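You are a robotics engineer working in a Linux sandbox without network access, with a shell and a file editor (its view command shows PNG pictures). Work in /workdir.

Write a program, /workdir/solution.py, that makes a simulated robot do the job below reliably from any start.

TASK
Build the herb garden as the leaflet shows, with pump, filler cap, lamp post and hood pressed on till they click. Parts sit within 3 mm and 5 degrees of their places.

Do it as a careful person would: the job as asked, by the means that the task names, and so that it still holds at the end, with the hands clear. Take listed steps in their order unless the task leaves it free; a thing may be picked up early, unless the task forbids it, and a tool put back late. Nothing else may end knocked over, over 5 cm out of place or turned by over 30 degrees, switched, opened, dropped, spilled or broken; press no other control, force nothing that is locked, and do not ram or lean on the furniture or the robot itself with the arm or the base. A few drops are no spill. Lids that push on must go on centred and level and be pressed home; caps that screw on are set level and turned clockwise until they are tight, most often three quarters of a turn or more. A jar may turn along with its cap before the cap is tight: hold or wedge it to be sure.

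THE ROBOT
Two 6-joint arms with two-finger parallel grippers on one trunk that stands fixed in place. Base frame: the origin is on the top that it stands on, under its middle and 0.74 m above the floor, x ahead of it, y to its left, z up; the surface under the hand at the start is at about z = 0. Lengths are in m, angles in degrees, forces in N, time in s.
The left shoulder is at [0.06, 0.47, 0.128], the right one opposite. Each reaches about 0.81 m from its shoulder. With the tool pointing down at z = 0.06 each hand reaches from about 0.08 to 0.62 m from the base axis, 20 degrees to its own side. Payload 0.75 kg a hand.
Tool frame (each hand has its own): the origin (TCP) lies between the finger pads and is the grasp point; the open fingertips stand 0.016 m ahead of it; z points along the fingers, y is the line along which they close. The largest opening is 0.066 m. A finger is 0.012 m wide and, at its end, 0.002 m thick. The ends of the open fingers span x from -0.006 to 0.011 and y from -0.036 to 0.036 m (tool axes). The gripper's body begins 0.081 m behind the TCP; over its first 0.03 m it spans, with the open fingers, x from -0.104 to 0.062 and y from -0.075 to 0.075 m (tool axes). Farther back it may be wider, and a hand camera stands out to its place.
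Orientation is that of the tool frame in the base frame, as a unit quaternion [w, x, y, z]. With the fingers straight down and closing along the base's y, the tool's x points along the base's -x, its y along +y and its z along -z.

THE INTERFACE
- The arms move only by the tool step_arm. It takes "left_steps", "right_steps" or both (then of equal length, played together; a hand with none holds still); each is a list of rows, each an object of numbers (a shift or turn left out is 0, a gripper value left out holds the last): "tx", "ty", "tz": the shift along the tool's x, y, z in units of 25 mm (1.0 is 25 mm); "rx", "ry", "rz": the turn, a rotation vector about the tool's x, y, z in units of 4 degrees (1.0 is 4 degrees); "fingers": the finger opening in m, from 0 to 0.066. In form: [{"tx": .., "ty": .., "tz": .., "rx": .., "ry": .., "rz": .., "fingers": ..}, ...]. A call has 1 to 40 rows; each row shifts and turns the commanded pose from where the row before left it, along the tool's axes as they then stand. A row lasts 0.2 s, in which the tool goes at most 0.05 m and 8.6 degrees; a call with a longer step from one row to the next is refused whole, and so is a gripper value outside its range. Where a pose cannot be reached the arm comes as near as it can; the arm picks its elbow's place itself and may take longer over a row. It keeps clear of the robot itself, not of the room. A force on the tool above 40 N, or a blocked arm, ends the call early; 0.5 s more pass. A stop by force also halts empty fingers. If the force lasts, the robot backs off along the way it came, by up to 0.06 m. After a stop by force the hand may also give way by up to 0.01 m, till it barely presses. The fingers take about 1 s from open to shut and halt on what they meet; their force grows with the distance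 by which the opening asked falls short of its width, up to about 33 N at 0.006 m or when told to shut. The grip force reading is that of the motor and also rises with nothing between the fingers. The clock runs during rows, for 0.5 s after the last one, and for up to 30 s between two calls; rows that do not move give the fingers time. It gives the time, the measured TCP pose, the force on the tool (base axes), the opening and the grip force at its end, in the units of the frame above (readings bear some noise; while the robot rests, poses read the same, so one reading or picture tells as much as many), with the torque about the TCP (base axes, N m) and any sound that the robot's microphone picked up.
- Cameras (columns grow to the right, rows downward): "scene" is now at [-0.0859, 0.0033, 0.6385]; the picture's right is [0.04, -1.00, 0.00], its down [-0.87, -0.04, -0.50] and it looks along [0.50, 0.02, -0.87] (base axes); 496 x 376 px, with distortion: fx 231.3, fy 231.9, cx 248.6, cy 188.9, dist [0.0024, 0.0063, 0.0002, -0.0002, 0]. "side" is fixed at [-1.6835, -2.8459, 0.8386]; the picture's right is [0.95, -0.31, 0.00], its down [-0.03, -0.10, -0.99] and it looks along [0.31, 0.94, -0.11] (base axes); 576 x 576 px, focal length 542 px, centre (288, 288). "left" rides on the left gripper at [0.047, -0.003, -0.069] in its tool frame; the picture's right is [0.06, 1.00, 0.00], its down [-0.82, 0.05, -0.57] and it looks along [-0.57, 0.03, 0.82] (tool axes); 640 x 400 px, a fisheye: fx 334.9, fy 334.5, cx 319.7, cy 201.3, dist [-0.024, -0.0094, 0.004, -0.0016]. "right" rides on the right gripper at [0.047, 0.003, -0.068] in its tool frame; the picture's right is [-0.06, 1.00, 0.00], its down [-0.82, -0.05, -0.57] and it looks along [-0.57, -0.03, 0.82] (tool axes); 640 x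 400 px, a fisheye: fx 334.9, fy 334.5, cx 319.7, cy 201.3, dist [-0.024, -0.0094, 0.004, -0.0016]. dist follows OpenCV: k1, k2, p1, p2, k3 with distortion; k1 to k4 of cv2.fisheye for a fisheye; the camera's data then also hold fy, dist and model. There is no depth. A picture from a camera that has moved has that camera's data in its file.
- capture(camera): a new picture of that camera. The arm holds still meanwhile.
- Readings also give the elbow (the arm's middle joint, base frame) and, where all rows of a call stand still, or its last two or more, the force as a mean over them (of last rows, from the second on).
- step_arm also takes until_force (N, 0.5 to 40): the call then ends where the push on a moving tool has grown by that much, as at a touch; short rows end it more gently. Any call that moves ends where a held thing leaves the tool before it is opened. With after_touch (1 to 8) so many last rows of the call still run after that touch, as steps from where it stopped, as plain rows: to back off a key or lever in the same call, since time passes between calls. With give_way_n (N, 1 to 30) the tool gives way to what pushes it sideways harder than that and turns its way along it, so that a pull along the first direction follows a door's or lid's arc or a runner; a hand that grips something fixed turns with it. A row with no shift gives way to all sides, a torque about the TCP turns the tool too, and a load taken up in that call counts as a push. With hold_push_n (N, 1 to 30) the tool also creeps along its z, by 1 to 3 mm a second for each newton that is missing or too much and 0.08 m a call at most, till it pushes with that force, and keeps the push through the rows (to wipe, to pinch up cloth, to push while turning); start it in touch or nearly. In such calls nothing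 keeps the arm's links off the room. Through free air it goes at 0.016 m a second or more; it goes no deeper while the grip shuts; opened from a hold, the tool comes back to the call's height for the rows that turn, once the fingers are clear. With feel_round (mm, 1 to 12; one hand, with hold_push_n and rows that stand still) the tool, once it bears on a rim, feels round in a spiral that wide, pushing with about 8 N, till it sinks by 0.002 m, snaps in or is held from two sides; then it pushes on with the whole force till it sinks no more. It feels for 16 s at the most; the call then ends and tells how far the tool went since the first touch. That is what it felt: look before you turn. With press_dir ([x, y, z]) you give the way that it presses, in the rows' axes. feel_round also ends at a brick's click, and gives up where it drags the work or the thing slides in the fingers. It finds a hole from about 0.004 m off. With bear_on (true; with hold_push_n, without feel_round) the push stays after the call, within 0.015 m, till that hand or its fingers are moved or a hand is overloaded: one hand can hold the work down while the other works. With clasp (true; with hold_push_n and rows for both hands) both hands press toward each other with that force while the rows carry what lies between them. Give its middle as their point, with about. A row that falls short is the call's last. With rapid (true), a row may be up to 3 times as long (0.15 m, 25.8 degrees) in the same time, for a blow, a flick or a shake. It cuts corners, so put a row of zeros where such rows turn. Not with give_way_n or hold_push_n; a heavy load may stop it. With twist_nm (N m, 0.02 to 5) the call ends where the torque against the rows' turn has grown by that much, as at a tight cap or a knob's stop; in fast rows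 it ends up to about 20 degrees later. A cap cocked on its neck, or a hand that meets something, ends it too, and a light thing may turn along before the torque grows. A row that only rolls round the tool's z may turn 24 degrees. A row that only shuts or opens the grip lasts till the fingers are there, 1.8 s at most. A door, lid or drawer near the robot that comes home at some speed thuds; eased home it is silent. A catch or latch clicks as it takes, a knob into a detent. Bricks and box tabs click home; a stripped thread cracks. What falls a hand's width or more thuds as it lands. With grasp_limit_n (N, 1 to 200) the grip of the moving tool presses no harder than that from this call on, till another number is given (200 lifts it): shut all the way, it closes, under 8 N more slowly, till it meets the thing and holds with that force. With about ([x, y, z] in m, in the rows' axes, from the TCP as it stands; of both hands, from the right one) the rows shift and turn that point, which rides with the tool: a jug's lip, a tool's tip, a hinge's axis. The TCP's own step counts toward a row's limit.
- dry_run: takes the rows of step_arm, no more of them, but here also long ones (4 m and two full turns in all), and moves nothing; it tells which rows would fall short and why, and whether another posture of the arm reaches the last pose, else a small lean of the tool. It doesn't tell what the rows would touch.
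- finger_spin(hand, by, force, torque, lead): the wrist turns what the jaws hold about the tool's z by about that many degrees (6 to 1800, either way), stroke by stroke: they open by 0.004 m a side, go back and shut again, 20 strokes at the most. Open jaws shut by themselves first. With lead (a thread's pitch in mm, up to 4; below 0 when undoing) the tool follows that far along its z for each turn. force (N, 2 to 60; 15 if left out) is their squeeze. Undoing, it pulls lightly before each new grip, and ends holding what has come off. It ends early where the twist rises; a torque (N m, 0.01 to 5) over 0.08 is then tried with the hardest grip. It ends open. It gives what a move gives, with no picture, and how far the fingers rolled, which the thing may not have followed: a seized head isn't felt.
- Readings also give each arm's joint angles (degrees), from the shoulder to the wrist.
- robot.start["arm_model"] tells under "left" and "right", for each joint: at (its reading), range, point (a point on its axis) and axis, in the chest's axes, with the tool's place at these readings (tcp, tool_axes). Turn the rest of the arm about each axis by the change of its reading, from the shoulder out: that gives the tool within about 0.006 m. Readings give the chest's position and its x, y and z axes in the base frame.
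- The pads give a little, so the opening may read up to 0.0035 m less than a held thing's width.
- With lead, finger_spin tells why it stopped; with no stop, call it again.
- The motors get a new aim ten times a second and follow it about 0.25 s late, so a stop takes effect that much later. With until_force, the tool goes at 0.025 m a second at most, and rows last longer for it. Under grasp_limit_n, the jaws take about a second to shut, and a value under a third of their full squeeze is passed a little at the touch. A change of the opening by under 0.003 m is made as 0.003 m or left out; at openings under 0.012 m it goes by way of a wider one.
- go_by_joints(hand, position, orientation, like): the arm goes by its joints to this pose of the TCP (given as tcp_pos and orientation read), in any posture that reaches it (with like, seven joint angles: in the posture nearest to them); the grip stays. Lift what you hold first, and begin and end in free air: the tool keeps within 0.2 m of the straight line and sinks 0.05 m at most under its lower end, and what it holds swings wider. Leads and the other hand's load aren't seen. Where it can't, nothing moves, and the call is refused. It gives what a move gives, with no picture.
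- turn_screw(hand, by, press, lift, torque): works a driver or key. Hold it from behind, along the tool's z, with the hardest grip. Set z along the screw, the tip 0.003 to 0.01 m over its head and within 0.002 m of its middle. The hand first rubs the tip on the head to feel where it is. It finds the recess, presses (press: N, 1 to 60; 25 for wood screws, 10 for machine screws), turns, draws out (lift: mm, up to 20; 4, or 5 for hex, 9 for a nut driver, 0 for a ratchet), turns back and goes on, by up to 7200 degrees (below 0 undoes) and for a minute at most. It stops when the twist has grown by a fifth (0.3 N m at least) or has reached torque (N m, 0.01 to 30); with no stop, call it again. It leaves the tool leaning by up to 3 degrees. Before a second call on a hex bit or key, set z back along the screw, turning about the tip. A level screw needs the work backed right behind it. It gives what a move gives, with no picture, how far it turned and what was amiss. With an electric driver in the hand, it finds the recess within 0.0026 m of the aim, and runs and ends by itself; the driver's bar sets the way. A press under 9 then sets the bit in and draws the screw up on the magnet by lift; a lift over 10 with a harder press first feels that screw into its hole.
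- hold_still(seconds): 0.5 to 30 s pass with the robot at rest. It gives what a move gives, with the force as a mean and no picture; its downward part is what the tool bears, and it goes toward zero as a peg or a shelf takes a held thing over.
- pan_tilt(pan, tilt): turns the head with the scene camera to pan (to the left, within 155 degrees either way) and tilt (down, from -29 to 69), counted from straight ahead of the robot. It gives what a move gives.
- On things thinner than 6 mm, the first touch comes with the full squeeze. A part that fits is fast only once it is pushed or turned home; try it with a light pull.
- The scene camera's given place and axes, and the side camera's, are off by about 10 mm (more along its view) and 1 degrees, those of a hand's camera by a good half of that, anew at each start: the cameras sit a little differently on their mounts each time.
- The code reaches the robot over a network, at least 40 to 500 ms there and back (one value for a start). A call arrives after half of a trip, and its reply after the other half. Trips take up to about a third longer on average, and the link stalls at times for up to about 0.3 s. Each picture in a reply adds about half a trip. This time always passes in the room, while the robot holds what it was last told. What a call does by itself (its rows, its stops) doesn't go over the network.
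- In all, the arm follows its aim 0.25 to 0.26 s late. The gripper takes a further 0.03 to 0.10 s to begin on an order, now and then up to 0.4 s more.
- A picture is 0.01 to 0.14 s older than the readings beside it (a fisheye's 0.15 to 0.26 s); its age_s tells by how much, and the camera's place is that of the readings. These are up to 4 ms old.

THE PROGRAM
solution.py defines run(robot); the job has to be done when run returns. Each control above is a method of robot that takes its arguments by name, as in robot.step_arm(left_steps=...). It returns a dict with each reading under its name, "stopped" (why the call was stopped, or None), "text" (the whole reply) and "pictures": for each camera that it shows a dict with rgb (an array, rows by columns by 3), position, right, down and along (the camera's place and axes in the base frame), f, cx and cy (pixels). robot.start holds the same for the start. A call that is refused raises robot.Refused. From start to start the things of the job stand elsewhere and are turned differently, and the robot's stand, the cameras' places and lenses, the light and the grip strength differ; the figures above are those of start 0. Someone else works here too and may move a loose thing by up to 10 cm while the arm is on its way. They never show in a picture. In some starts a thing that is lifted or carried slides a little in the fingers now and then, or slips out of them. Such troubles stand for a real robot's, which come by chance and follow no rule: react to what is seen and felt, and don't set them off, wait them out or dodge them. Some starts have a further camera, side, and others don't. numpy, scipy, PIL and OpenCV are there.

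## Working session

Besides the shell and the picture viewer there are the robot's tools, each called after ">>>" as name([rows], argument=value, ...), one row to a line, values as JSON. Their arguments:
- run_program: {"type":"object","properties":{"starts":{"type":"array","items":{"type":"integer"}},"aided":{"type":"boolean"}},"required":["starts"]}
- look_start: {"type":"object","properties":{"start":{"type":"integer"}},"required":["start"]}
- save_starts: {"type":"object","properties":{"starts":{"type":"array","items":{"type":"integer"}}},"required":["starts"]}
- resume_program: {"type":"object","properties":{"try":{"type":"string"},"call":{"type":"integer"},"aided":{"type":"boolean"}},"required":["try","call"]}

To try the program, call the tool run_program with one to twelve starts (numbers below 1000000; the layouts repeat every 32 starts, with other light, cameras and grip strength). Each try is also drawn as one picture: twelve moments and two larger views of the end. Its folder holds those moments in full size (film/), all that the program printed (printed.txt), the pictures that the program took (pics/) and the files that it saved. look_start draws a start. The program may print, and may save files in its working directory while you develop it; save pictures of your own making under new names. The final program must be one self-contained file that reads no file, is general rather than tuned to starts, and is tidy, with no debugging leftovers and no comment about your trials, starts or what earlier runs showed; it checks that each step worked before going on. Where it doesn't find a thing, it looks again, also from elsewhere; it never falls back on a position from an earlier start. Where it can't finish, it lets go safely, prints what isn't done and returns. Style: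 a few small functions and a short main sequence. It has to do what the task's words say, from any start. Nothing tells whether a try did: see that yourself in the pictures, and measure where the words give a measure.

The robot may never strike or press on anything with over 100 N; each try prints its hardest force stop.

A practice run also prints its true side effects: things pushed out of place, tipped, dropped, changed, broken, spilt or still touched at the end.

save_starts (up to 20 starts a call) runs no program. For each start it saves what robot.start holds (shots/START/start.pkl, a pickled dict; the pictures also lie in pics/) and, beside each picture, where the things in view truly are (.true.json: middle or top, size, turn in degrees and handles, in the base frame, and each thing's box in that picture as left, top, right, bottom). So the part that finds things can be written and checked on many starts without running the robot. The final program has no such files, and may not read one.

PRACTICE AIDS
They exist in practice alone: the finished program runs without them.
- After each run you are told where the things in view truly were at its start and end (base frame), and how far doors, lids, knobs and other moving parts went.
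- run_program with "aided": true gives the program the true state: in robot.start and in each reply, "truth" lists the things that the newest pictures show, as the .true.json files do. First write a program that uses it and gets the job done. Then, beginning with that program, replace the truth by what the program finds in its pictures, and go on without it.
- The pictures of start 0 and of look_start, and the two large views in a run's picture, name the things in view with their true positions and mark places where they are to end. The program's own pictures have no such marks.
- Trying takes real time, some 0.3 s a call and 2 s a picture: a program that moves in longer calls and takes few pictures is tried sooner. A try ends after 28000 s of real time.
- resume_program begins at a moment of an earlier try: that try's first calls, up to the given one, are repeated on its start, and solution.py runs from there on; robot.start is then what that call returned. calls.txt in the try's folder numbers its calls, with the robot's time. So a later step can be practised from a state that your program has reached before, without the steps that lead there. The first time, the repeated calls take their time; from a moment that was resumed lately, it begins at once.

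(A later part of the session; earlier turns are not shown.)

```bash
cd /workdir; cat src/i_work.py
```

```text
# ---------------------------------------------------------------- handling

# A seat: the part's place on its base (mm), how far it goes in (mm), the force that makes it click,
# and the heights (mm) from which it may be let go where the fingers cannot follow it all the way.
Seat = namedtuple('Seat', 'kind base place depth force drops')
SEATS = ([Seat('pump', 'tank', (16, 0, 6), 4, 30, (0,)), Seat('float', 'tank', (-43, 0, 6), 23, 0, (0,)),
          Seat('deck', 'tank', (0, 0, 67), 28, 0, (0,)), Seat('cap', 'deck', (0, 0, 23), 11, 30, (0,))]
         + [Seat('pot', 'deck', (0, y, -28), 40, 0, (1, 4, 8)) for y in HOLES]
         + [Seat('plug', 'deck', (0, y, -24), 47, 0, (3, 8, 14)) for y in HOLES]
         + [Seat('dome', 'deck', (0, y, 12), 20, 0, (0,)) for y in HOLES[::-1]]
         + [Seat('post', 'tank', (76, 0, 50), 25, 30, (0,)), Seat('hood', 'post', (0, 0, 235), 16, 30, (4,))])
NUDGES = 0.0013 * np.array([(0, 0), (0, 0), (0, 1), (0, -1), (1, 0), (-1, 0),
                            (1, 1), (-1, -1), (-1, 1), (1, -1), (0, 2), (0, -2)])


def seat_poses(bench, seat):
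    """The poses of a part in its seat. Loose parts keep nearer to the tank's lines than the deck, which has some play."""
    place = bench.the(seat.base).pose @ pose(np.array(seat.place) / 1000)
    play = (apply(bench.origin, np.array(seat.place) / 1000) - place[:3, 3])[:2]
    if seat.base == 'deck' and not seat.force and np.hypot(*play) < 0.003:
        place = shift(*0.7 * play) @ place
    return [place @ turn(Z, degrees) for degrees in HANDLING[seat.kind].alike]


def off_seat(bench, seat, part):
    """How far a part is from its seat: sideways and upward in metres, and turned in degrees."""
    poses = seat_poses(bench, seat)
    offset = part.middle - apply(poses[0], part.centre)
    twist = 0 if len(poses) > 2 else min(angle(T[:3, 0], part.pose[:3, 0]) for T in poses)
    return np.hypot(*offset[:2]), offset[2], max(twist, angle(poses[0][:3, 2], part.pose[:3, 2]))


def part_in(bench, seat):
    """The part that sits in this seat, or None."""
    for part in bench.loose(seat.kind):
        aside, up, turned = off_seat(bench, seat, part)
        near = aside < (0.0024 if part.kind == 'dome' else 0.004) and -0.004 < up < (0.008 if seat.force else 0.004)
        if part.clicked or near and turned < (7 if seat.force else 5) and not part.in_doubt:
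            return part
    return None


def see_part(bench, arm, part):
    """Looks at a part from close by and corrects its pose; tells whether it is where it was thought to be."""
    view, others = arm.look(), bench.without(part)
    found = fit_part(part.kind, part.pose, [view], others, (3, 3, 1.5), (2, 2, 4), (12, 8, 5, 3, 2))
    note('see', part.kind, found.share, found.count, (Thing(part.kind, found.pose).middle - part.middle) * 1000)
    part.in_doubt = found.share < 0.42 or found.count < 25
    if not part.in_doubt:
        part.pose = right_way_round(part.kind, found.pose, [view], others)
        part.in_doubt = part.pose is not found.pose
    return not part.in_doubt


def see_load(arm, view):
    """Corrects how the part sits in the fingers."""
    part = arm.load
    covariance = carried(doubt([2.5, 0.7, 2.5], [2, 6, 2]), inverse(arm.held))
    found = fit(part.shape, part.pose, [view], covariance, (12, 8, 5, 3, 2))
    if found.share < 0.55:
        wide = carried(doubt([5, 0.7, 5], [3, 15, 3]), inverse(arm.held))
        found = max(found, fit_from_afar(part.shape, part.pose, view, wide, 2000), key=merit)
    note('load', part.kind, found.share, found.count, mm(inverse(arm.tool) @ found.pose @ inverse(arm.held)))
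    if found.share > 0.4:
        part.pose, arm.held = found.pose, inverse(arm.tool) @ found.pose
    return found.share > 0.4 and arm.has_hold()


def see_base(bench, base, view):
    """Corrects the pose of all that is built so far from the part that the next one goes on."""
    found = fit_part(base.kind, base.pose, [view], bench.without(base), (1, 1, 0.5), (0.1, 0.1, 0.5), (12, 8, 5, 3, 2))
    note('base', base.kind, found.share, found.count, mm(inverse(base.pose) @ found.pose))
    if found.share > 0.5 and found.count > 11:
        bench.shift_built(base, found.pose)
    elif found.share < 0.3 and found.count > 40:
        bench.the('tank').in_doubt = True
        raise Trouble('the %s is not where it was' % base.kind)


def see_post(bench, arm):
    """Measures the post's top from straight above, since the hood is going to hide it."""
    post = bench.the('post')
    bench.call_on(arm)
    arm.fingers(OPEN)
    bench.move(arm, arm.joints_for(post.pose @ grips(275, 0, [40], [90 * arm.outward])[0].pose))
    found = fit_part('post top', post.pose, [arm.look()], (), (2, 2, 1), (0.1, 0.1, 1), (16, 12, 8, 5, 3, 2))
    note('post top', found.share, found.count, mm(inverse(post.pose) @ found.pose))
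    if found.share > 0.55:
        post.pose = found.pose


def lower(arm, T, stride=0.015):
    """Goes straight down to a pose in short legs; tells whether nothing was in the way."""
    heights = np.linspace(arm.short_of(T), 0, 2 + int(abs(arm.short_of(T)) / stride))[1:]
    for height in heights:
        arm.glide(shift(z=height) @ T, free=False)
        note('lower', height * 1000, miss(arm, T), arm.force, arm.stopped)
        if arm.stopped or arm.short_of(T) - height > 0.0055:
            return False
    return True


def rise(arm, height):
    """Goes straight up, as far as it can."""
    for part in (1, 0.7, 0.4):
        path = arm.line(arm.tool, shift(z=part * height) @ arm.tool)
        if path:
            return arm.follow(path, 0.012)
    return None


def take(bench, plan, part):
    arm, grip = plan.arm, plan.grip
    bench.call_on(arm)
    arm.fingers(grip.opening)
    bench.move(arm, arm.joints_for(shift(z=HOVER) @ part.pose @ grip.pose))
    if not see_part(bench, arm, part):
        raise Trouble('the %s is not where it was' % part.kind)
    T, part.in_doubt = part.pose @ grip.pose, True
    part.tried.append(T)
    arm.glide(shift(z=0.022) @ T)
    arm.settle(shift(z=0.022) @ T, height=0.004)
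    if not lower(arm, T, 0.012):
        rise(arm, HOVER)
        raise Trouble('the fingers met something at the %s' % part.kind)
    arm.settle(T, tries=3)
    arm.fingers(0, HANDLING[part.kind].force)
    note('gripped', arm.width * 1000, grip.width * 1000, miss(arm, T))
    arm.grip = grip
    if not arm.has_hold() or arm.width > grip.width + 0.003:
        let_go(arm)
        raise Trouble('the %s was not gripped well' % part.kind)
    arm.load, arm.held, arm.source = part, inverse(arm.tool) @ part.pose, part.pose
    arm.held[1, 3] -= (arm.held @ grip.pose)[1, 3]
    rise(arm, HOVER)
    if arm.stopped or not arm.has_hold():
        raise Trouble('the %s did not come along' % part.kind)


def aim_for(bench, arm, goals, height):
    """The tool's pose that brings the part, as it now sits in the fingers, to the handiest of the goals."""
    as_held = arm.grip._replace(pose=inverse(arm.held))
    nearest = sorted(goals, key=lambda T: -np.trace(T[:3, :3].T @ arm.load.pose[:3, :3]))
    for some in (nearest[:1], nearest):
        index = cheapest_reach(arm, some, as_held, bench.without(arm.load), height, 30)[1]
        if index is not None:
            return some[index] @ as_held.pose
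    return nearest[0] @ as_held.pose


def let_go(arm):
    arm.fingers(arm.grip.opening)
    arm.load = None
    rise(arm, HOVER)


def press_home(arm, T, force):
    """Presses harder and harder till there is a click; tells whether there was."""
    clicks = arm.clicks
    for push in np.linspace(force / 5, force, 5):
        arm.press(T, push)
        note('press', push, miss(arm, T), arm.force, arm.stopped, arm.clicks - clicks)
        if arm.clicks > clicks or arm.stopped:
            break
    arm.press(T, 0)
    return arm.clicks > clicks


def line_up(bench, arm, seat, drop, nudge):
    """Brings the held part to just over its seat by sight; gives the tool's pose with the part let down."""
    above = seat.depth / 1000 - drop + 0.005
    for tries in (2, 5):
        view = arm.look()
        if not see_load(arm, view):
            raise Trouble('the %s has shifted in the fingers' % seat.kind)
        if seat.base != 'post':
            see_base(bench, bench.the(seat.base), view)
        T = aim_for(bench, arm, [shift(*nudge, drop) @ goal for goal in seat_poses(bench, seat)], above)
        arm.glide(shift(z=above) @ T)
        arm.settle(shift(z=above) @ T, 0.0006, 0.002, tries)
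        note('above', miss(arm, T))
    return T


def enter(arm, seat, T, depth):
    """Lowers the held part into its seat; tells whether it went in. The hood would tilt on a rim, so that is looked at."""
    mouth = shift(z=max(0, depth - 0.008)) @ T
    if not lower(arm, mouth, 0.007):
        return False
    if seat.kind == 'hood':
        height = (mouth @ arm.held)[2, 3]
        if not see_load(arm, arm.look()) or arm.load.pose[2, 3] > height + 0.005:
            return False
        note('entered', (arm.load.pose[2, 3] - height) * 1000)
    return lower(arm, T)


def put_in(bench, plan, seat, drop):
    """Brings the held part over its seat, lines it up and lowers it in; where it lands on a rim it tries beside."""
    arm, part, depth = plan.arm, plan.arm.load, seat.depth / 1000 - drop
    bench.move(arm, arm.joints_for(shift(z=depth + 0.02) @ plan.goal @ inverse(arm.held)))
    clicks, force = arm.clicks, 0 if drop else seat.force
    for nudge in NUDGES:
        T = line_up(bench, arm, seat, drop, nudge)
        if enter(arm, seat, T, depth) or force and arm.short_of(T) < depth / 2:
            break
        rise(arm, depth + 0.017 - arm.short_of(T))
    else:
        raise Trouble('the %s does not go in' % part.kind)
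    if not arm.has_hold():
        raise Trouble('the %s slipped out' % part.kind)
    if force and arm.clicks == clicks:
        press_home(arm, T, force)
    part.clicked, part.pushes = bool(seat.force) and arm.clicks > clicks, 0
    if force and not part.clicked and arm.short_of(T) < -0.006:
        rise(arm, depth + 0.025)
        raise Trouble('the %s has missed its seat' % part.kind)
    let_go(arm)
    part.pose = shift(z=0 if seat.force else -drop) @ T @ arm.held
    see_part(bench, arm, part)


def push_home(bench, seat, part):
    """Presses on top of a part that sits in its seat, with the fingertips."""
    top = apply(part.pose, part.shape.skin[:, 2].max() * Z)
    poses = [pose(top) @ turn(Z, bearing) @ turn(Y, lean) @ DOWN @ pose(-TIP)
             for lean in both_ways(0, 15, 30, 40, 50) for bearing in ROUND[::2]]
    fingertips = Grip(np.eye(4), 0, 0.04, 0)
    reaches = [(*cheapest_reach(arm, poses, fingertips, bench.without(part), HOVER, 12), arm) for arm in bench.arms]
    _, index, arm = min(reaches, key=lambda reach: reach[0])
    if index is None:
        raise Trouble('the %s cannot be reached' % part.kind)
    bench.call_on(arm)
    arm.fingers(0.04)
    bench.move(arm, arm.joints_for(shift(z=HOVER) @ poses[index]))
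    if not see_part(bench, arm, part):
        raise Trouble('the %s is not where it was' % part.kind)
    T = pose(apply(part.pose, part.shape.skin[:, 2].max() * Z) - top) @ poses[index]
    arm.fingers(0)
    arm.glide(shift(z=0.01) @ T)
    arm.settle(shift(z=0.01) @ T)
    clicks = arm.clicks
    lower(arm, T)
    press_home(arm, T, seat.force + 4)
    part.clicked, part.pushes = arm.clicks > clicks, part.pushes + 1
    rise(arm, HOVER)
    arm.fingers(0.04)
    see_part(bench, arm, part)


def set_down(bench, plan):
    """Sets the held part down at the plan's goal."""
    arm, part = plan.arm, plan.arm.load
    bench.move(arm, arm.joints_for(shift(z=0.03) @ plan.goal @ inverse(arm.held)))
    see_load(arm, arm.look())
    T = aim_for(bench, arm, [plan.goal], 0.03)
    arm.glide(shift(z=0.02) @ T)
    if lower(arm, T, 0.01):
        arm.settle(shift(z=-0.001) @ T, 0.003, 0.002, 2)
    let_go(arm)
    see_part(bench, arm, part)


def work_on(bench, seat):
    """Does the next thing that brings a part nearer to this seat."""
    goals = seat_poses(bench, seat)
    parts = sorted(bench.loose(seat.kind), key=lambda part: np.linalg.norm(part.middle - goals[0][:3, 3]) - part.pose[2, 2])
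    if not parts:
        return bench.look_everywhere()
    parts = [part for part in parts if np.linalg.norm(part.pose[:3, 3] - goals[0][:3, 3]) < 0.035] or parts
    for part in parts:
        ways = ways_to_take(bench.arms, part, bench.without(part))
        for drop in np.array(seat.drops) / 1000:
            plan = plan_move(ways, [shift(z=drop) @ T for T in goals], bench.without(part), seat.depth / 1000 + 0.02 - drop)
            if plan:
                note('=====', seat.kind, seat.place[1], 'drop', drop, 'from', part.middle * 1000, 'tilt', angle(part.pose[:3, 2], Z), plan.arm.side, plan.cost, 'leans', angle((part.pose @ plan.grip.pose)[:3, 2], -Z), angle((plan.goal @ plan.grip.pose)[:3, 2], -Z))
                if seat.base == 'post':
                    see_post(bench, plan.arm)
                take(bench, plan, part)
                return put_in(bench, plan, seat, drop)
    goals = [shift(z=seat.drops[-1] / 1000) @ T for T in goals]
    neighbours = [(gap(other.shape, other.pose, parts), other) for other in bench.loose() if other not in parts]
    for part in parts + [other for room, other in sorted(neighbours, key=lambda item: item[0]) if room < AMPLE]:
        things = bench.without(part)
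        ways = ways_to_take(bench.arms, part, things, MAKESHIFTS.get(part.kind, ()))
        plan = plan_rest(ways, part, things, goals if part in parts else [])
        if plan:
            note('===== rest', part.kind, 'from', part.middle * 1000, 'tilt', angle(part.pose[:3, 2], Z), plan.arm.side, plan.cost, 'tilt', angle(plan.goal[:3, 2], Z), plan.goal[:3, 3] * 1000, 'leans', angle((part.pose @ plan.grip.pose)[:3, 2], -Z), angle((plan.goal @ plan.grip.pose)[:3, 2], -Z))
            take(bench, plan, part)
            return set_down(bench, plan)
    parts[0].in_doubt = True
    raise Trouble('the %s cannot be reached' % seat.kind)
```

```bash
cd /workdir; cat dev/show.py; sed -n 395,425p runs/025_start145/calls.txt | cut -c1-160; ls runs/025_start145/pics | head -100 | tr '\n' ' '; for s in 141 143 150 151; do echo == $s; grep -B3 -A6 -E "TROUBLE the pot is not" runs/025_start$s/log.txt | grep -vE "lower|above" | cut -c1-200; done
```

```text
# usage: show.py run cols scale crop n1 n2 ...   (overlay of the load / nearest part as believed before the look)
exec(open('/workdir/dev/off.py').read())
L=looks(sys.argv[1]); ims=[]; crop=int(sys.argv[4])
for n in sys.argv[5:]:
    d=L[int(n)]; v=view_of(d); ts=[t for t in v.things if t.kind not in('leaflet','board')]
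    ts.sort(key=lambda t:np.linalg.norm(t.middle-apply(v.arm.tool,TIP)))
    ims.append(draw(v,ts[:1] if crop else ts,float(sys.argv[3]),n,crop=crop or None,gamma=0.5,others=ts))
sheet(ims,int(sys.argv[2]))
395 769.1 s step_arm
396 770.2 s step_arm
397 772.4 s step_arm
398 772.5 s capture
399 775.2 s step_arm
400 781.5 s step_arm
401 787.3 s step_arm
402 787.3 s capture
403 788.6 s step_arm
404 792.6 s step_arm
405 792.7 s capture
406 796.6 s step_arm
407 796.7 s capture
408 800.6 s step_arm
409 800.7 s capture
410 803.9 s step_arm
411 803.9 s capture
412 808.6 s step_arm
413 808.7 s capture
414 813.2 s step_arm
415 813.2 s capture
416 817.2 s step_arm
417 822.5 s step_arm
418 827.3 s step_arm
419 827.4 s capture
420 828.4 s step_arm
421 833.2 s step_arm
422 833.2 s capture
423 837.0 s step_arm
424 837.0 s capture
425 841.0 s step_arm
000_left.json 000_left.png 000_right.json 000_right.png 000_scene.json 000_scene.png 000_side.json 000_side.png 005_scene.json 005_scene.png 008_right.json 008_right.png 011_right.json 011_right.png 014_right.json 014_right.png 016_right.json 016_right.png 019_right.json 019_right.png 021_right.json 021_right.png 024_right.json 024_right.png 026_right.json 026_right.png 029_right.json 029_right.png 031_right.json 031_right.png 034_right.json 034_right.png 036_right.json 036_right.png 039_right.json 039_right.png 041_right.json 041_right.png 044_right.json 044_right.png 047_right.json 047_right.png 051_left.json 051_left.png 054_left.json 054_left.png 057_left.json 057_left.png 059_left.json 059_left.png 062_left.json 062_left.png 064_left.json 064_left.png 067_left.json 067_left.png 069_left.json 069_left.png 072_left.json 072_left.png 074_left.json 074_left.png 077_left.json 077_left.png 079_left.json 079_left.png 082_left.json 082_left.png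 084_left.json 084_left.png 086_left.json 086_left.png 089_left.json 089_left.png 093_left.json 093_left.png 107_left.json 107_left.png 114_left.json 114_left.png 117_left.json 117_left.png 129_left.json 129_left.png 138_left.json 138_left.png 142_left.json 142_left.png 155_left.json 155_left.png 159_left.json 159_left.png 174_left.json 174_left.png 177_left.json 177_left.png 190_left.json 190_left.png 195_right.json 195_right.png == 141
 285  568.6 CHECKPOINT s6
 285  568.6 ===== pot 118 drop 0.0 from [353.69 375.02  40.85] tilt 1.12 left 1.79 leans 1.12 0.08
 287  575.2 see pot 0.02 88 [ 0.35 -0.27  0.01]
 287  575.2 TROUBLE the pot is not where it was
 300  601.1 garden deck 0.0 0 [-0.  0.  0. -0.  0.  0.]
 300  601.1 stock pot [353.69 375.02  40.85] 5 0.04 551 [ 0.6   1.26 -1.23]
 300  601.1 stock plug [437.48 342.18  44.59] 5 0.8 525 [0.59 0.35 0.22]
 300  601.1 stock plug [426.52 472.41  12.96] 5 0.86 422 [ 1.28  0.7  -0.5 ]
 300  601.1 cand pot 9 [277.69 403.02  52.  ] 0.9 0.79 532 0.41
 300  601.1 look_for pot 6 []
== 143
 238  528.2 CHECKPOINT s5
 238  528.2 ===== pot 56 drop 0.0 from [410.99 364.35  42.05] tilt 1.45 left 1.8 leans 1.45 0.1
 240  536.0 see pot 0.02 90 [-0.82 -0.   -0.03]
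 240  536.0 TROUBLE the pot is not where it was
 247  549.6 route 0.01 3
 254  573.0 garden deck 0.88 425 [-0.14 -1.04 -1.19  0.01 -0.07  0.19]
 254  573.0 stock pot [410.99 364.35  42.05] 5 0.03 609 [ 0.65 -0.64  1.52]
 254  573.0 stock plug [295.43 236.74  44.56] 2 0.72 235 [0.62 0.75 0.19]
 254  573.0 stock plug [321.12 380.79  45.35] 5 0.91 540 [ 0.01 -0.2   0.32]
 254  573.0 stock plug [340.17 469.56  13.32] 4 0.88 333 [ 0.7   0.44 -0.08]
== 150
 200  411.2 CHECKPOINT s4
 200  411.2 ===== pot -56 drop 0.0 from [201.4  269.92  40.66] tilt 1.95 left 2.47 leans 13.15 11.9
 202  418.4 see pot 0.0 56 [0. 0. 0.]
 202  418.4 TROUBLE the pot is not where it was
 215  440.4 garden deck 0.0 0 [ 0.  0. -0.  0. -0. -0.]
 215  440.4 stock pot [201.4  269.92  40.66] 5 0.06 594 [ 1.85 -4.01 -2.09]
 215  440.4 stock plug [279.45 292.43  44.27] 5 0.89 493 [ 0.03  0.02 -0.08]
 215  440.4 stock plug [321.54 370.72  44.83] 3 0.84 313 [-0.58 -0.45 -1.22]
 215  440.4 cand pot 9 [285.4  229.92  48.  ] 0.85 0.82 348 0.88
 215  440.4 look_for pot 6 []
== 151
 262  547.1 CHECKPOINT s6
 262  547.1 ===== rest pot from [591.68 322.54  24.18] tilt 178.86 left 4.37 tilt 78.0 [469.11 453.97  14.39] leans 59.37 42.0
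 265  556.8 see pot 0.25 72 [-1.46 -0.12 -0.03]
 265  556.8 TROUBLE the pot is not where it was
 278  584.2 garden deck 0.96 160 [ 0.12 -1.86  0.04  0.05 -0.01  0.4 ]
 278  584.2 stock pot [591.68 322.54  24.18] 5 0.05 658 [-6.64 -3.03 -0.71]
 278  584.2 cand pot 9 [591.68 274.54  36.  ] 0.76 0.73 675 178.65
 278  584.2 look_for pot 6 []
 278  584.2 ===== rest pot from [592.17 272.96  26.16] tilt 178.65 left 4.18 tilt 78.0 [469.11 453.97  15.07] leans 60.14 42.0
 281  598.7 see pot 0.64 72 [-0.74  2.21 -0.4 ]
```

```bash
cd /workdir; cat src/c_view.py src/d_parts.py
```

```text
# ---------------------------------------------------------------- pictures

def sample(image, uv, mode=cv2.INTER_LINEAR):
    flat = np.asarray(uv, np.float32).reshape(-1, 2)
    padded = np.vstack([flat, np.zeros((1024 - len(flat) % 1024, 2), np.float32)]).reshape(-1, 1024, 2)
    values = cv2.remap(image, padded, None, mode, borderMode=cv2.BORDER_CONSTANT)
    return values.reshape((-1,) + image.shape[2:])[:len(flat)].reshape(np.shape(uv)[:-1] + image.shape[2:])


class View:
    """A picture with its camera's lens and pose; clear marks the pixels that show the room."""

    def __init__(self, picture):
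        self.focal = np.array([picture['f'], picture.get('fy', picture['f'])])
        self.centre = np.array([picture['cx'], picture['cy']])
        self.fisheye = picture.get('model') == 'fisheye'
        self.bend = np.asarray(picture.get('dist', np.zeros(5)), float)
        self.pose = frame(picture['position'], picture['along'], np.array(picture['down'], float))
        self.image = cv2.GaussianBlur(picture['rgb'].astype(np.float32), (0, 0), 0.8)
        self.clear = np.zeros(self.image.shape[:2], np.uint8)
        self.clear[3:-3, 3:-3] = 1
        if self.fisheye:
            row, column = np.indices(self.clear.shape)
            self.clear[np.hypot(column - self.centre[0], row - self.centre[1]) > 325] = 0

    @property
    def eye(self):
        return self.pose[:3, 3]

    def project(self, points):
        local = apply(inverse(self.pose), points)
        r, k = np.hypot(local[..., 0], local[..., 1]) + 1e-12, self.bend
        if self.fisheye:
            a = np.minimum(np.arctan2(r, local[..., 2]), 1.4)
            b = a * a
            a = a * (1 + b * (k[0] + b * (k[1] + b * (k[2] + b * k[3]))))
        else:
            a = np.minimum(r / np.maximum(local[..., 2], 1e-6), 2.2)
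            a = a * (1 + a * a * (k[0] + a * a * k[1]))
        return self.centre + self.focal * local[..., :2] * (a / r)[..., None]

    def shows(self, uv):
        return sample(self.clear, uv, cv2.INTER_NEAREST) > 0

    def cover(self, outline, grow):
        """Marks what lies within this closed line of points as hidden."""
        points = np.vstack([np.linspace(a, b, 8) for a, b in zip(outline, np.roll(outline, -1, 0))])
        uv = [self.project(points).round().astype(np.int32)]
        cv2.fillPoly(self.clear, uv, 0)
        cv2.polylines(self.clear, uv, True, 0, 2 * grow)

    def edge_maps(self, blur):
        """For eight directions, how near each pixel is to an edge that runs that way."""
        gx, gy = cv2.Sobel(self.image, -1, 1, 0, scale=0.125), cv2.Sobel(self.image, -1, 0, 1, scale=0.125)
        xx, yy, xy = (gx * gx).sum(2), (gy * gy).sum(2), (gx * gy).sum(2)
        size = np.sqrt(xx + yy)
        crisp = np.clip((size - cv2.blur(size, (9, 9)) - 0.7) / 3, 0, 1) * self.clear
        way = 0.5 * np.arctan2(2 * xy, xx - yy) + np.pi / 2
        disc = cv2.getStructuringElement(cv2.MORPH_ELLIPSE, (blur | 1, blur | 1))
        maps = [(255 * crisp * (np.abs(np.cos(way - k * np.pi / 8)) > 0.95)).astype(np.uint8) for k in range(8)]
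        return np.array([cv2.blur(cv2.dilate(cv2.blur(m, (2, 2)), disc), (blur | 1, blur | 1)) for m in maps])


# ---------------------------------------------------------------- shapes

def rectangle(x0, x1, y0, y1, z):
    return np.array([[x0, y0, z], [x1, y0, z], [x1, y1, z], [x0, y1, z]]) / 1000


def circle(radius, z, x=0.0, y=0.0):
    a = np.arange(24) * np.pi / 12
    return np.c_[x + radius * np.cos(a), y + radius * np.sin(a), np.full(24, z)] / 1000


class Shape:
    """Convex solids and the edges that they show, built from sizes in millimetres.

    The outline of a dark shape has to be so much darker inside; in a gloom under that brightness any edge will do."""

    def __init__(self, spacing, dark=0, gloom=60):
        self.spacing, self.dark, self.gloom = spacing / 1000, dark, gloom
        self.edges = np.zeros((0, 4, 3))
        self.sharp = np.zeros(0, bool)
        self.solids = []
        self.skin = np.zeros((0, 3))

    def edge(self, a, b, face, other_face, sharp=True):
        count = max(1, round(np.linalg.norm(b - a) / self.spacing))
        points = np.linspace(a, b, 2 * count + 1)[1::2]
        rest = np.broadcast_to([unit(b - a), face, other_face], (count, 3, 3))
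        self.edges = np.concatenate([self.edges, np.concatenate([points[:, None], rest], 1)])
        self.sharp = np.r_[self.sharp, np.full(count, sharp)]

    def mark(self, ring, face=Z):
        for a, b in zip(ring, np.roll(ring, -1, 0)):
            self.edge(a, b, face, face)
        return self

    def bore(self, ring):
        """The mouth of a hole, of which only the near side shows well."""
        for a, b in zip(ring, np.roll(ring, -1, 0)):
            self.edge(a, b, Z, unit(np.cross(Z, b - a)), sharp=False)
        return self

    def loft(self, low, high, drawn='low side high', solid=True):
        following = np.roll(np.arange(len(low)), -1)
        faces = unit(np.cross(low[following] - low, high - low))
        for i, j in enumerate(following):
            if 'low' in drawn:
                self.edge(low[i], low[j], faces[i], -Z)
            if 'high' in drawn:
                self.edge(high[i], high[j], faces[i], Z)
            if 'side' in drawn:
                self.edge(low[j], high[j], faces[i], faces[j], sharp=len(low) == 4)
        if solid:
            normals = np.vstack([faces, -Z, Z])
            self.solids.append((normals, (normals * np.vstack([low, low[0], high[0]])).sum(1)))
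            for ring in np.linspace(low, high, 2 + int((high - low)[0, 2] / (4 * self.spacing))):
                self.skin = np.vstack([self.skin, self.dots(ring)])
        return self

    def dots(self, ring):
        if len(ring) > 8:
            return ring[::2]
        return np.vstack([np.linspace(a, b, 1 + int(np.linalg.norm(b - a) / (4 * self.spacing)), endpoint=False)
                          for a, b in zip(ring, np.roll(ring, -1, 0))])

    def box(self, x0, x1, y0, y1, z0, z1, **how):
        return self.loft(rectangle(x0, x1, y0, y1, z0), rectangle(x0, x1, y0, y1, z1), **how)

    def cone(self, r0, r1, z0, z1, x=0.0, y=0.0, **how):
        return self.loft(circle(r0, z0, x, y), circle(r1, z1, x, y), **how)

    def distance(self, points):
        """How far the points are outside the shape at least; below zero inside it."""
        return np.min([(points @ normals.T - offsets).max(-1) for normals, offsets in self.solids], 0)

    def hides(self, eye, points, margin=-0.0004):
        hidden = np.zeros(len(points), bool)
        for normals, offsets in self.solids:
            rate = (points - eye) @ normals.T
            t = (offsets + margin - normals @ eye) / np.where(np.abs(rate) < 1e-12, 1e-12, rate)
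            enter, leave = np.where(rate < 0, t, 0).max(1), np.where(rate >= 0, t, 1).min(1)
            hidden |= np.minimum(leave, 1) > np.maximum(enter, 0)
        return hidden

    def seen_from(self, eye):
        """The edge points in sight, their directions, and the outward directions of those on the outline."""
        front = np.einsum('nk,njk->nj', eye - self.edges[:, 0], self.edges[:, 2:]) > 0
        outline = front[:, 0] != front[:, 1]
        chosen = np.flatnonzero(outline | (self.sharp & front.any(1)))
        chosen = chosen[~self.hides(eye, self.edges[chosen, 0])]
        edges = self.edges[chosen]
        return edges[:, 0], edges[:, 1], (edges[:, 2] + edges[:, 3]) * outline[chosen, None]


# ---------------------------------------------------------------- fitting shapes to pictures

Fit = namedtuple('Fit', 'pose information share count')


def in_sight(view, points, others):
    """Which of these points the view shows, with other things in the way."""
    seen = view.shows(view.project(points))
    if seen.any():
        middle = points[seen].mean(0) - view.eye
        width = np.linalg.norm(points[seen] - view.eye - middle, axis=1).max()
        for other in others:
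            offset = other.middle - view.eye
            along = np.clip(offset @ middle / (middle @ middle), 0, 1)
            if np.linalg.norm(offset - along * middle) < other.radius + width:
                back = inverse(other.pose)
                seen &= ~other.shape.hides(apply(back, view.eye), apply(back, points))
    return seen


def edges_in_sight(shape, T, view, others=()):
    edges = shape.seen_from(apply(inverse(T), view.eye))
    seen = in_sight(view, apply(T, edges[0]), others)
    return [values[seen] for values in edges]


def match_edges(view, shape, T, edges, reach):
    """Per edge point: its pixels per step of the pose, the pixels to the picture's edge, and that edge's strength."""
    points, tangents, outward = edges
    across = unit(np.cross(points - apply(inverse(T), view.eye), tangents))
    uv, ahead, aside = view.project(apply(T, [points, points + 1e-4 * tangents, points + 1e-4 * across]))
    along = unit(ahead - uv)
    normal = np.c_[along[:, 1], -along[:, 0]]
    scale = ((aside - uv) * normal).sum(1) / 1e-4
    offsets = np.arange(-reach - 2.0, reach + 3)
    line = uv[:, None] + offsets[:, None] * normal[:, None]
    before, middle, after = sample(view.image, [line + k * along[:, None] for k in (-1.5, 0, 1.5)])
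    profile = (before + middle + after) / 3
    slope = (profile[:, 2:] - profile[:, :-2]) / 2
    size = np.linalg.norm(slope, axis=2)
    if shape.dark:
        way = np.sign((outward * across).sum(1) * scale)[:, None]
        gloomy = profile[:, 1:-1].mean(2) < shape.gloom
        size = np.where(way == 0, size, np.maximum(way * slope.mean(2) - shape.dark, size * gloomy))
    a, b, c = size[:, :-2], size[:, 1:-1], size[:, 2:]
    slant = np.linalg.norm(after - before, axis=2)[:, 2:-2] / 3
    strength = np.maximum(b - slant, 0) * (b >= a) * (b > c) * view.shows(line[:, 2:-2])
    place = offsets[2:-2] + np.clip(0.5 * (a - c) / np.minimum(a - 2 * b + c, -1e-6), -0.5, 0.5)
    best = np.arange(len(points)), np.argmax(np.minimum(strength, 10) * np.exp(-(1.3 * place / reach) ** 2), 1)
    return scale[:, None] * np.c_[across, np.cross(points, across)], place[best], strength[best]


def doubt(shifts, turns):
    """The covariance of a pose, from its standard errors in millimetres and degrees."""
    return np.diag(np.r_[np.ones(3) * shifts * 0.001, np.ones(3) * np.radians(turns)] ** 2)


def carried(covariance, T):
    """The covariance of a pose, given that of another pose T that is fixed in its frame."""
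    R = T[:3, :3]
    lever = np.block([[R, np.cross(np.eye(3), T[:3, 3]) @ R], [np.zeros((3, 3)), R]])
    return lever @ covariance @ lever.T


def fit(shape, guess, views, covariance, reaches=(8, 5, 3, 2), others=()):
    """The pose near the guess that lays the shape's edges on those of the pictures."""
    T, prior = guess, inverse(covariance)
    for reach in reaches:
        shown = [(view, edges_in_sight(shape, T, view, others)) for view in views]
        matches = [match_edges(view, shape, T, edges, reach) for view, edges in shown if len(edges[0])]
        if not matches:
            return Fit(guess, np.zeros((6, 6)), 0.0, 0)
        J, miss, strength = (np.concatenate(values) for values in zip(*matches))
        step, pull = np.zeros(6), prior @ step_of(inverse(guess) @ T)
        for _ in range(3):
            weight = 0.7 * (strength > 1.5) * np.minimum(strength / 8, 1) / (1 + ((miss - J @ step) * 4 / reach) ** 2)
            information = J.T @ (J * weight[:, None])
            step = np.linalg.solve(information + prior, J.T @ (weight * miss) - pull)
        T = T @ motion(step)
    near = np.abs(miss - J @ step) < np.clip(0.0005 * np.linalg.norm(J[:, :3], axis=1), 1.2, 2)
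    return Fit(T, information, float(np.mean(near & (strength > 1.5))), len(miss))


def edge_support(view, maps, edges, poses):
    """For many poses at once: how well these edge points lie on edges of the picture, and the share in view."""
    few = slice(None, None, 1 + len(edges[0]) // 120)
    ends = np.array([edges[0][few], edges[0][few] + 0.002 * edges[1][few]], np.float32)
    support, shown = [], []
    for some in np.array_split(np.asarray(poses, np.float32), 1 + len(poses) // 500):
        uv, ahead = view.project(ends[:, None] @ some[:, :3, :3].transpose(0, 2, 1) + some[:, None, :3, 3])
        way = np.round(np.arctan2(*(ahead - uv).T[::-1]).T * 8 / np.pi).astype(int) % 8
        seen = view.shows(uv)
        column, row = (uv.round().astype(int) * seen[..., None]).transpose(2, 0, 1)
        support.append((maps[way, row, column] * seen).mean(1) / 255)
        shown.append(seen.mean(1))
    return np.concatenate(support), np.concatenate(shown)


def scatter(T, covariance, count):
    """Poses spread round T."""
    steps = np.random.default_rng(0).normal(size=(count, 6)) @ np.linalg.cholesky(covariance).T
    poses = np.tile(np.eye(4), (count, 1, 1))
    poses[:, :3, :3], poses[:, :3, 3] = Rotation.from_rotvec(steps[:, 3:]).as_matrix(), steps[:, :3]
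    return T @ poses


def fit_from_afar(shape, guess, view, covariance, count=4000):
    """Like fit, for a guess that is too far off for the nearest edges to be the right ones."""
    poses = scatter(guess, covariance, count)
    support, shown = edge_support(view, view.edge_maps(15), shape.seen_from(apply(inverse(guess), view.eye)), poses)
    starts = poses[np.argsort(-support / (shown + 0.3))[:10]]
    fits = [fit(shape, T, [view], covariance, (24, 16, 12, 8, 5, 3)) for T in starts]
    best = max(fits, key=lambda found: found.share * found.count ** 0.3)
    return fit(shape, best.pose, [view], covariance)


# ---------------------------------------------------------------- the kit
# Each shape has its origin under the middle of its foot as it stands in the finished garden.

BOARD_TOP = 0.016
HOLES = (-118, -56, 56, 118)


def tank_shape():
    shape = Shape(5).box(-62, 62, -155, 155, 0, 75, solid=False).mark(rectangle(-58, 58, -151, 151, 75))
    for wall in ((-62, -58, -155, 155, 0, 75), (58, 62, -155, 155, 0, 75), (-62, 62, -155, -151, 0, 75),
                 (-62, 62, 151, 155, 0, 75), (-58, 58, -151, 151, 0, 6)):
        shape.box(*wall, drawn='')
    shape.spacing = 0.003
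    shape.box(-3.2, 35, -24.3, 24.3, 6, 9.5, solid=False).mark(rectangle(1.3, 30.5, -19.7, 19.7, 9.5))
    shape.cone(12.8, 12.8, 6, 29, x=-43, drawn='side high').mark(circle(9.3, 29, -43))
    return shape.box(62, 89, -18, 18, 0, 75).mark(rectangle(70.7, 81.3, -10.4, 10.4, 75))


def deck_shape():
    shape = Shape(5).box(-62, 62, -155, 155, 8, 12, drawn='high').box(-57, 57, -150, 150, 0, 8, drawn='')
    shape.cone(16, 16, 12, 34, drawn='side high').mark(circle(12.7, 34)).mark(circle(6.2, 12, -43)[::2])
    for y in HOLES:
        shape.mark(circle(19.2, 12, 0, y))
    return shape


def post_ring(z):
    half = np.array([(7, -10.4), (7, 10.4), (5.4, 12), (-5.4, 12)])
    return np.c_[np.vstack([half, -half]), np.full(8, z)] / 1000


def hood_shape():
    shape = Shape(4).box(-101, -51, -135, 135, 0, 15).mark(rectangle(-82, -70, -122, 122, 15))
    return shape.box(-51, -13, -12, 12, 1, 14).box(-12.8, 12.8, -17.8, 17.8, -1, 22)


SHAPES = {
    'tank': tank_shape(),
    'pump': Shape(2, dark=2.5).box(-15, 15, -20, 20, 0, 34).cone(5, 5, 34, 46, drawn='side high'),
    'float': Shape(2).cone(9, 9, 0, 34.5, drawn='side high').cone(2.9, 2.9, 34.5, 88, drawn='side high'),
    'deck': deck_shape(),
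    'cap': Shape(2).cone(19.4, 19.4, 0, 14).mark(circle(16.5, 0), -Z),
    'pot': Shape(2.5, dark=2.5).cone(14.7, 18.2, 0, 40, drawn='low side').cone(23.4, 23.4, 40, 51).bore(circle(16, 51)),
    'plug': Shape(2.5, dark=2.5).cone(11.3, 14.7, 0, 58).mark(circle(4, 58)[::2]),
    'dome': Shape(2.5).cone(27, 27, 0, 28.3).cone(27, 18, 28.3, 40, drawn='side high'),
    'post': Shape(2).box(-5, 5, -10, 10, 0, 25).loft(post_ring(25), post_ring(250)),
    'post top': Shape(1).loft(post_ring(240), post_ring(250), drawn='high'),
    'hood': hood_shape(),
    'stand': Shape(3).cone(14, 14, 0, 10),
    'board': Shape(12).box(-160, 160, -430, 430, 0, 16, drawn='high'),
    'leaflet': Shape(10).loft(rectangle(0, 175, -210, 210, 0), rectangle(170, 175, -210, 210, 243)),
}


class Thing:
    def __init__(self, kind, T, shape=None):
        self.kind, self.pose, self.shape = kind, T, shape or SHAPES[kind]
        self.centre = (self.shape.skin.min(0) + self.shape.skin.max(0)) / 2
        self.radius = np.linalg.norm(self.shape.skin - self.centre, axis=1).max()
        self.clicked, self.in_doubt, self.tried, self.pushes = False, False, [], 0

    @property
    def middle(self):
        return apply(self.pose, self.centre)


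def surroundings():
    """The bench, the walls, the neighbouring bench and the robot's own feet and mast."""
    blocks = [(-300, 900, -900, 900, -50, 0), (-300, 900, 600, 700, 0, 900), (738, 900, -900, 900, 0, 900),
              (100, 900, -900, -620, 0, 150), (500, 900, -900, -620, 0, 280), (-110, 40, -40, 40, 0, 700)]
    shapes = [Shape(500).box(*block, drawn='') for block in blocks] + [Shape(20).cone(54, 54, 0, 15, drawn='')]
    for y in (-470, 470):
        shapes.append(Shape(20).cone(110, 108, 0, 25, 60, y, drawn='').cone(80, 68, 25, 165, 60, y, drawn=''))
    return [Thing('fixed', np.eye(4), shape) for shape in shapes]
```

```bash
cd /workdir; cat src/h_job.py src/j_main.py
```

```text
# ---------------------------------------------------------------- the bench

# Where the left hand stands to look round, seen from the tank: place, bearing, lean and roll.
LOOKOUTS = [((0.025, 0.15, 0.185), -55, 0, -30), ((0.075, 0.02, 0.135), -60, 15, -110), ((0.025, 0, 0.135), -60, 10, 60),
            ((-0.095, 0.02, 0.185), -75, 0, 75), ((-0.055, 0.1, 0.245), -70, -10, 40), ((0, 0.27, 0.17), -85, 5, 0),
            ((0.02, 0.32, 0.2), -160, 0, 0), ((0.08, 0.43, 0.2), -103, 12, 0), ((0.26, 0.46, 0.2), -130, 0, 0),
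            ((0.22, 0.33, 0.17), -122, 10, 0), ((0.14, 0.32, 0.22), -5, -12, 0), ((0.22, 0.38, 0.2), 35, -5, 0),
            ((0.26, 0.26, 0.19), 95, -5, 0), ((0.06, 0.26, 0.22), 80, -8, 0), ((-0.06, 0.19, 0.2), 85, 5, 0),
            ((-0.02, 0.40, 0.23), -10, -8, 0)]
KIT = ['pump', 'float', 'deck', 'cap', 'post', 'hood'] + 4 * ['pot', 'plug', 'dome']
MOST_SWEEPS = 5
LOW, HIGH = np.array([0.0, -0.56, 0]), np.array([0.7, 0.58, 0.16])


class Bench:
    """The arms and all that is known to stand round them."""

    def __init__(self, robot):
        self.robot = robot
        self.arms = [Arm(robot, 'left'), Arm(robot, 'right')]
        self.things = surroundings()
        self.built, self.origin = {}, None
        self.sweeps = 0

    def without(self, *things):
        return [thing for thing in self.things if thing not in things]

    def add(self, kind, T):
        self.things.append(Thing(kind, T))
        return self.things[-1]

    def the(self, kind):
        return next(thing for thing in self.things if thing.kind == kind)

    def loose(self, kind=None):
        return [thing for thing in self.without(*self.built) if thing.kind in ([kind] if kind else KIT)]

    def missing(self):
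        kinds = list(KIT)
        for thing in self.things:
            if thing.kind in kinds:
                kinds.remove(thing.kind)
        return kinds

    def shift_built(self, base, T):
        """Takes all that is built along with one of its parts to a new pose."""
        change = T @ inverse(base.pose)
        for thing in self.built:
            thing.pose = change @ thing.pose

    def doubt_domes(self):
        """The domes stand loosely, so they need another look after a knock or a fall."""
        for part in list(self.built):
            if part.kind == 'dome':
                del self.built[part]
                part.in_doubt = True

    # -- getting about

    def move(self, arm, q):
        if q is None:
            raise Trouble('out of reach')
        path, room = route(arm, q, self.without(arm.load))
        if room < 0.02: note('route', room, len(path) // 8)
        arm.follow(path, room + 0.008)
        if arm.stopped:
            raise Trouble('the %s arm was stopped on its way' % arm.side)

    def park(self, arm):
        q = arm.joints_for(shift(0.27, 0.44 * arm.outward, 0.28) @ DOWN)
        if np.abs(q - arm.q).max() > 8:
            self.move(arm, q)

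    def call_on(self, arm):
        for other in self.arms:
            if other is not arm:
                self.park(other)

    # -- looking

    def look_from_above(self):
        """Finds the large things, roughly, with the head's camera."""
        for pan, tilt in ((0, 60), (12, 55), (-12, 65)):
            self.robot.pan_tilt(pan=pan, tilt=tilt)
            view = View(self.robot.capture(camera='scene')['pictures']['scene'])
            places = np.arange(0.15, 0.48, 0.012), np.arange(-0.2, 0.2, 0.012)
            found = search('tank', level_poses(*places, BOARD_TOP, range(-32, 33, 4)), [view])[0]
            found = fit(SHAPES['tank'], found.pose, [view], doubt(15, 1.2), (4, 3, 2, 2))
            if found.share > 0.5:
                break
        else:
            raise Trouble('the tank is not to be seen')
        tank = self.add('tank', levelled(found.pose, BOARD_TOP))
        self.built[tank], self.origin = None, tank.pose
        view.pose = tank.pose @ inverse(found.pose) @ view.pose
        x, y, yaw = *tank.pose[:2, 3], heading(tank.pose[:3, 0])
        boards = level_poses(x + np.arange(0.02, 0.16, 0.01), y + np.arange(-0.1, 0.1, 0.01), 0, yaw + np.arange(-6, 7, 2))
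        self.add('board', search('board', boards, [view], [tank])[0].pose)
        leaflets = level_poses(np.arange(0.45, 0.62, 0.012), np.arange(-0.25, 0.25, 0.012), 0, range(-12, 13, 4))
        self.add('leaflet', search('leaflet', leaflets, [view], [tank])[0].pose)

    def look_round(self, arm, look):
        """Pictures of the arm's side of the bench from all round, at each sweep from a little elsewhere."""
        self.call_on(arm)
        arm.fingers(OPEN)
        side, views, aside = arm.outward, [], turn(Z, 140 * self.sweeps)[:3, 0] * 0.04 * (self.sweeps > 0)
        for (x, y, z), bearing, lean, roll in LOOKOUTS:
            place = pose(apply(self.the('tank').pose, aside + (x, side * y, z)))
            q = arm.joints_for(place @ turn(Z, side * bearing) @ turn(Y, -lean) @ turn(Z, side * roll) @ DOWN)
            if strain(q) < np.inf and room_at(arm, q, self.things, OPEN) > 0.01:
                self.move(arm, q)
                views.append(look())
        arm.white = white_of(views)
        for view in views:
            view.pose, view.tints = arm.tool_at(view.q) @ arm.mount(), tints_of(view, arm.white)
        return views

    def survey(self):
        """Finds the tank, learns the arms' geometry on it, and finds the parts."""
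        unseen = Thing('unseen', np.eye(4), Shape(500).box(0, 740, -600, 600, 0, 110, drawn=''))
        self.things.append(unseen)
        for arm in self.arms:
            self.park(arm)
        self.look_from_above()
        views = []
        for arm in self.arms[::-1]:
            views += self.look_round(arm, lambda: arm.calibrate_on(self.the('tank')))
            if sum(target is not None for _, target, _, _ in arm.sightings) < 4:
                raise Trouble('the %s hand does not see the tank' % arm.side)
        self.things.remove(unseen)
        for thing in self.things:
            if thing.kind == 'fixed':
                thing.pose = shift(*np.mean([arm.errors[6:8] for arm in self.arms], 0))
        board = self.the('board')
        found = fit_part('board', board.pose, views, self.built, (10, 10, 1), (0.05, 0.05, 1), (12, 8, 5, 3))
        board.pose = levelled(found.pose, 0)
        self.take_stock(views, LOW, HIGH - 0.05 * Z)

    def find_garden(self, views):
        """Brings the pose of the tank and of all that is built on it up to date with these views."""
        base = [thing for thing in self.built if thing.kind in ('tank', 'deck')][-1]
        near, others, tank = best_views(views, base.middle, 5), self.without(base), self.the('tank')
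        found = fit_part(base.kind, base.pose, near, others, (3, 3, 0.5), (0.1, 0.1, 1), (16, 12, 8, 5, 3, 2))
        if tank.in_doubt and near and found.share < 0.5:
            (x, y, z), steps = base.pose[:3, 3], np.arange(-0.12, 0.12, 0.012)
            poses = level_poses(x + steps, y + steps, z, heading(base.pose[:3, 0]) + np.arange(-40, 41, 4))
            found = search(base.kind, poses, near[:3], (), 17, 6)[0]
        note('garden', base.kind, found.share, found.count, mm(inverse(base.pose) @ found.pose))
        if found.share > 0.5 and found.count > 200:
            self.shift_built(base, found.pose)
        tank.in_doubt = False

    def find_seated(self, views):
        """Finds a missing part that has fallen into the seat that was next, where little of it shows."""
        for seat in open_seats(self):
            if seat.kind == open_seats(self)[0].kind and seat.kind in self.missing():
                part = Thing(seat.kind, seat_poses(self, seat)[0])
                found = fit_part(part.kind, part.pose, best_views(views, part.middle, 5), self.things, 1, 2, (5, 3, 2))
                note('seated?', seat.kind, seat.place[1], found.share, found.count)
                if found.share > 0.62 and found.count > 150 and not overlaps(part, self.things):
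                    self.add(part.kind, found.pose)

    def take_stock(self, views, low, high, sought=None):
        """Brings what is known of the things within a box of space up to date with these views."""
        self.find_garden(views)
        for part in self.loose():
            near = best_views(views, part.middle, 5, self.things)
            if part is sought or len(near) > 1 and (part.middle > low)[:2].all() and (part.middle < high)[:2].all():
                found = fit_part(part.kind, part.pose, near, self.without(part), 3, 5)
                if near and found.share < 0.68 and part.kind in TINTS:
                    other = best_fit(part.kind, [found.pose], near, self.without(part), 9)
                    found = other if other.share > found.share + 0.05 and other.count > found.count / 2 else found
                note('stock', part.kind, part.middle * 1000, len(near), found.share, found.count, (Thing(part.kind, found.pose).middle - part.middle) * 1000)
                part.pose, part.in_doubt = right_way_round(part.kind, found.pose, near, self.without(part)), False
                if found.share < 0.42:
                    self.things.remove(part)
        if 'deck' in self.missing():
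            self.things += deck_in(views, self.things, low, high)
        self.things += parts_in(views, self.things, self.missing(), np.maximum(low, LOW), np.minimum(high, HIGH))
        self.find_seated(views)
        for part in self.loose('float'):
            if part.pose[2, 2] > 0.98 and not any(thing.kind == 'stand' for thing in self.things):
                self.add('stand', part.pose)

    def look_for(self, part):
        """Looks from several sides at where a part should be and takes stock there, or else everywhere."""
        spot, views = np.r_[part.middle[:2], min(part.middle[2], 0.1)], []
        arm = min(self.arms, key=lambda arm: np.linalg.norm(arm.shoulder - spot))
        self.call_on(arm)
        arm.fingers(OPEN)
        for _ in range(6):
            q = viewpoint(arm, spot, 0.25, self.things, arm.q, views)
            if q is not None:
                self.move(arm, q)
                views.append(arm.look())
                views[-1].tints = tints_of(views[-1], arm.white)
        self.take_stock(views, spot - 0.14, spot + 0.14, part)
        note('look_for', part.kind, len(views), self.missing())
        if part.kind in self.missing() and part not in self.things:
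            self.look_everywhere()

    def look_everywhere(self):
        if self.sweeps == MOST_SWEEPS:
            raise Trouble('not to be found: ' + ', '.join(self.missing()))
        self.sweeps += 1
        self.take_stock([view for arm in self.arms for view in self.look_round(arm, arm.look)], LOW, HIGH)


# ---------------------------------------------------------------- the job

MOST_STEPS = 20


def put_away(bench, arm):
    """Frees a hand: sets what it still holds down in the open, or else back where it came from."""
    part = arm.load
    arm.step([STILL] * 6)
    if not arm.has_hold():
        return let_go(arm)
    see_load(arm, arm.look())
    way, things = Plan(0, arm, arm.grip._replace(pose=inverse(arm.held)), None), bench.without(part)
    for tilt in HANDLING[part.kind].rests + (180,):
        for plan in plans_to_rest([way], part, things, tilt):
            return set_down(bench, plan)
    return set_down(bench, way._replace(goal=arm.source))


def drop_off(arm):
    """Lowers what the hand holds till it bears on something, and lets go."""
    for _ in range(40):
        T = shift(z=-0.01) @ arm.tool
        if arm.line(arm.tool, T) is None or not lower(arm, T):
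            break
    let_go(arm)


def next_step(bench, seat):
    """Does what is most pressing: frees a hand, looks for a part, fetches one, presses it home or ticks it off."""
    for arm in bench.arms:
        if arm.load:
            return put_away(bench, arm)
    for thing in bench.things:
        if thing.in_doubt:
            return bench.look_for(thing)
    review(bench, seat)
    for other in open_seats(bench):
        part = other.kind == seat.kind and part_in(bench, other)
        if part and (part.clicked or not seat.force):
            return tick_off(bench, other, part)
    part = part_in(bench, seat)
    return push_home(bench, seat, part) if part and part.pushes < 2 else work_on(bench, seat)


def tick_off(bench, seat, part):
    if part.clicked:
        part.pose = seat_poses(bench, seat)[0]
    bench.built[part], part.in_doubt = seat, False


def open_seats(bench):
    return [seat for seat in SEATS if seat not in bench.built.values()]


def build(bench):
    """Fills the seats in their order, and gives up at one that takes too many steps."""
    steps = Counter()
    while open_seats(bench) and max(steps.values(), default=0) < MOST_STEPS:
        seat = open_seats(bench)[0]
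        steps[seat] += 1
        try:
            next_step(bench, seat)
        except (Trouble, bench.robot.Refused) as trouble:
            note('TROUBLE', str(trouble))
            print('Trying again:', trouble)
            if any(arm.stopped for arm in bench.arms):
                bench.doubt_domes()


def stand_back(bench):
    for arm in bench.arms:
        try:
            if arm.load:
                drop_off(arm)
            bench.park(arm)
        except (Trouble, bench.robot.Refused):
            rise(arm, 0.1)


def run(robot):
    bench = Bench(robot)
    try:
        bench.survey()
        build(bench)
    except Exception as trouble:
        print('Stopped:', trouble)
    stand_back(bench)
    left = [seat.kind for seat in open_seats(bench)]
    print('Not done: ' + ', '.join(left) if left else 'The herb garden is built.')
```

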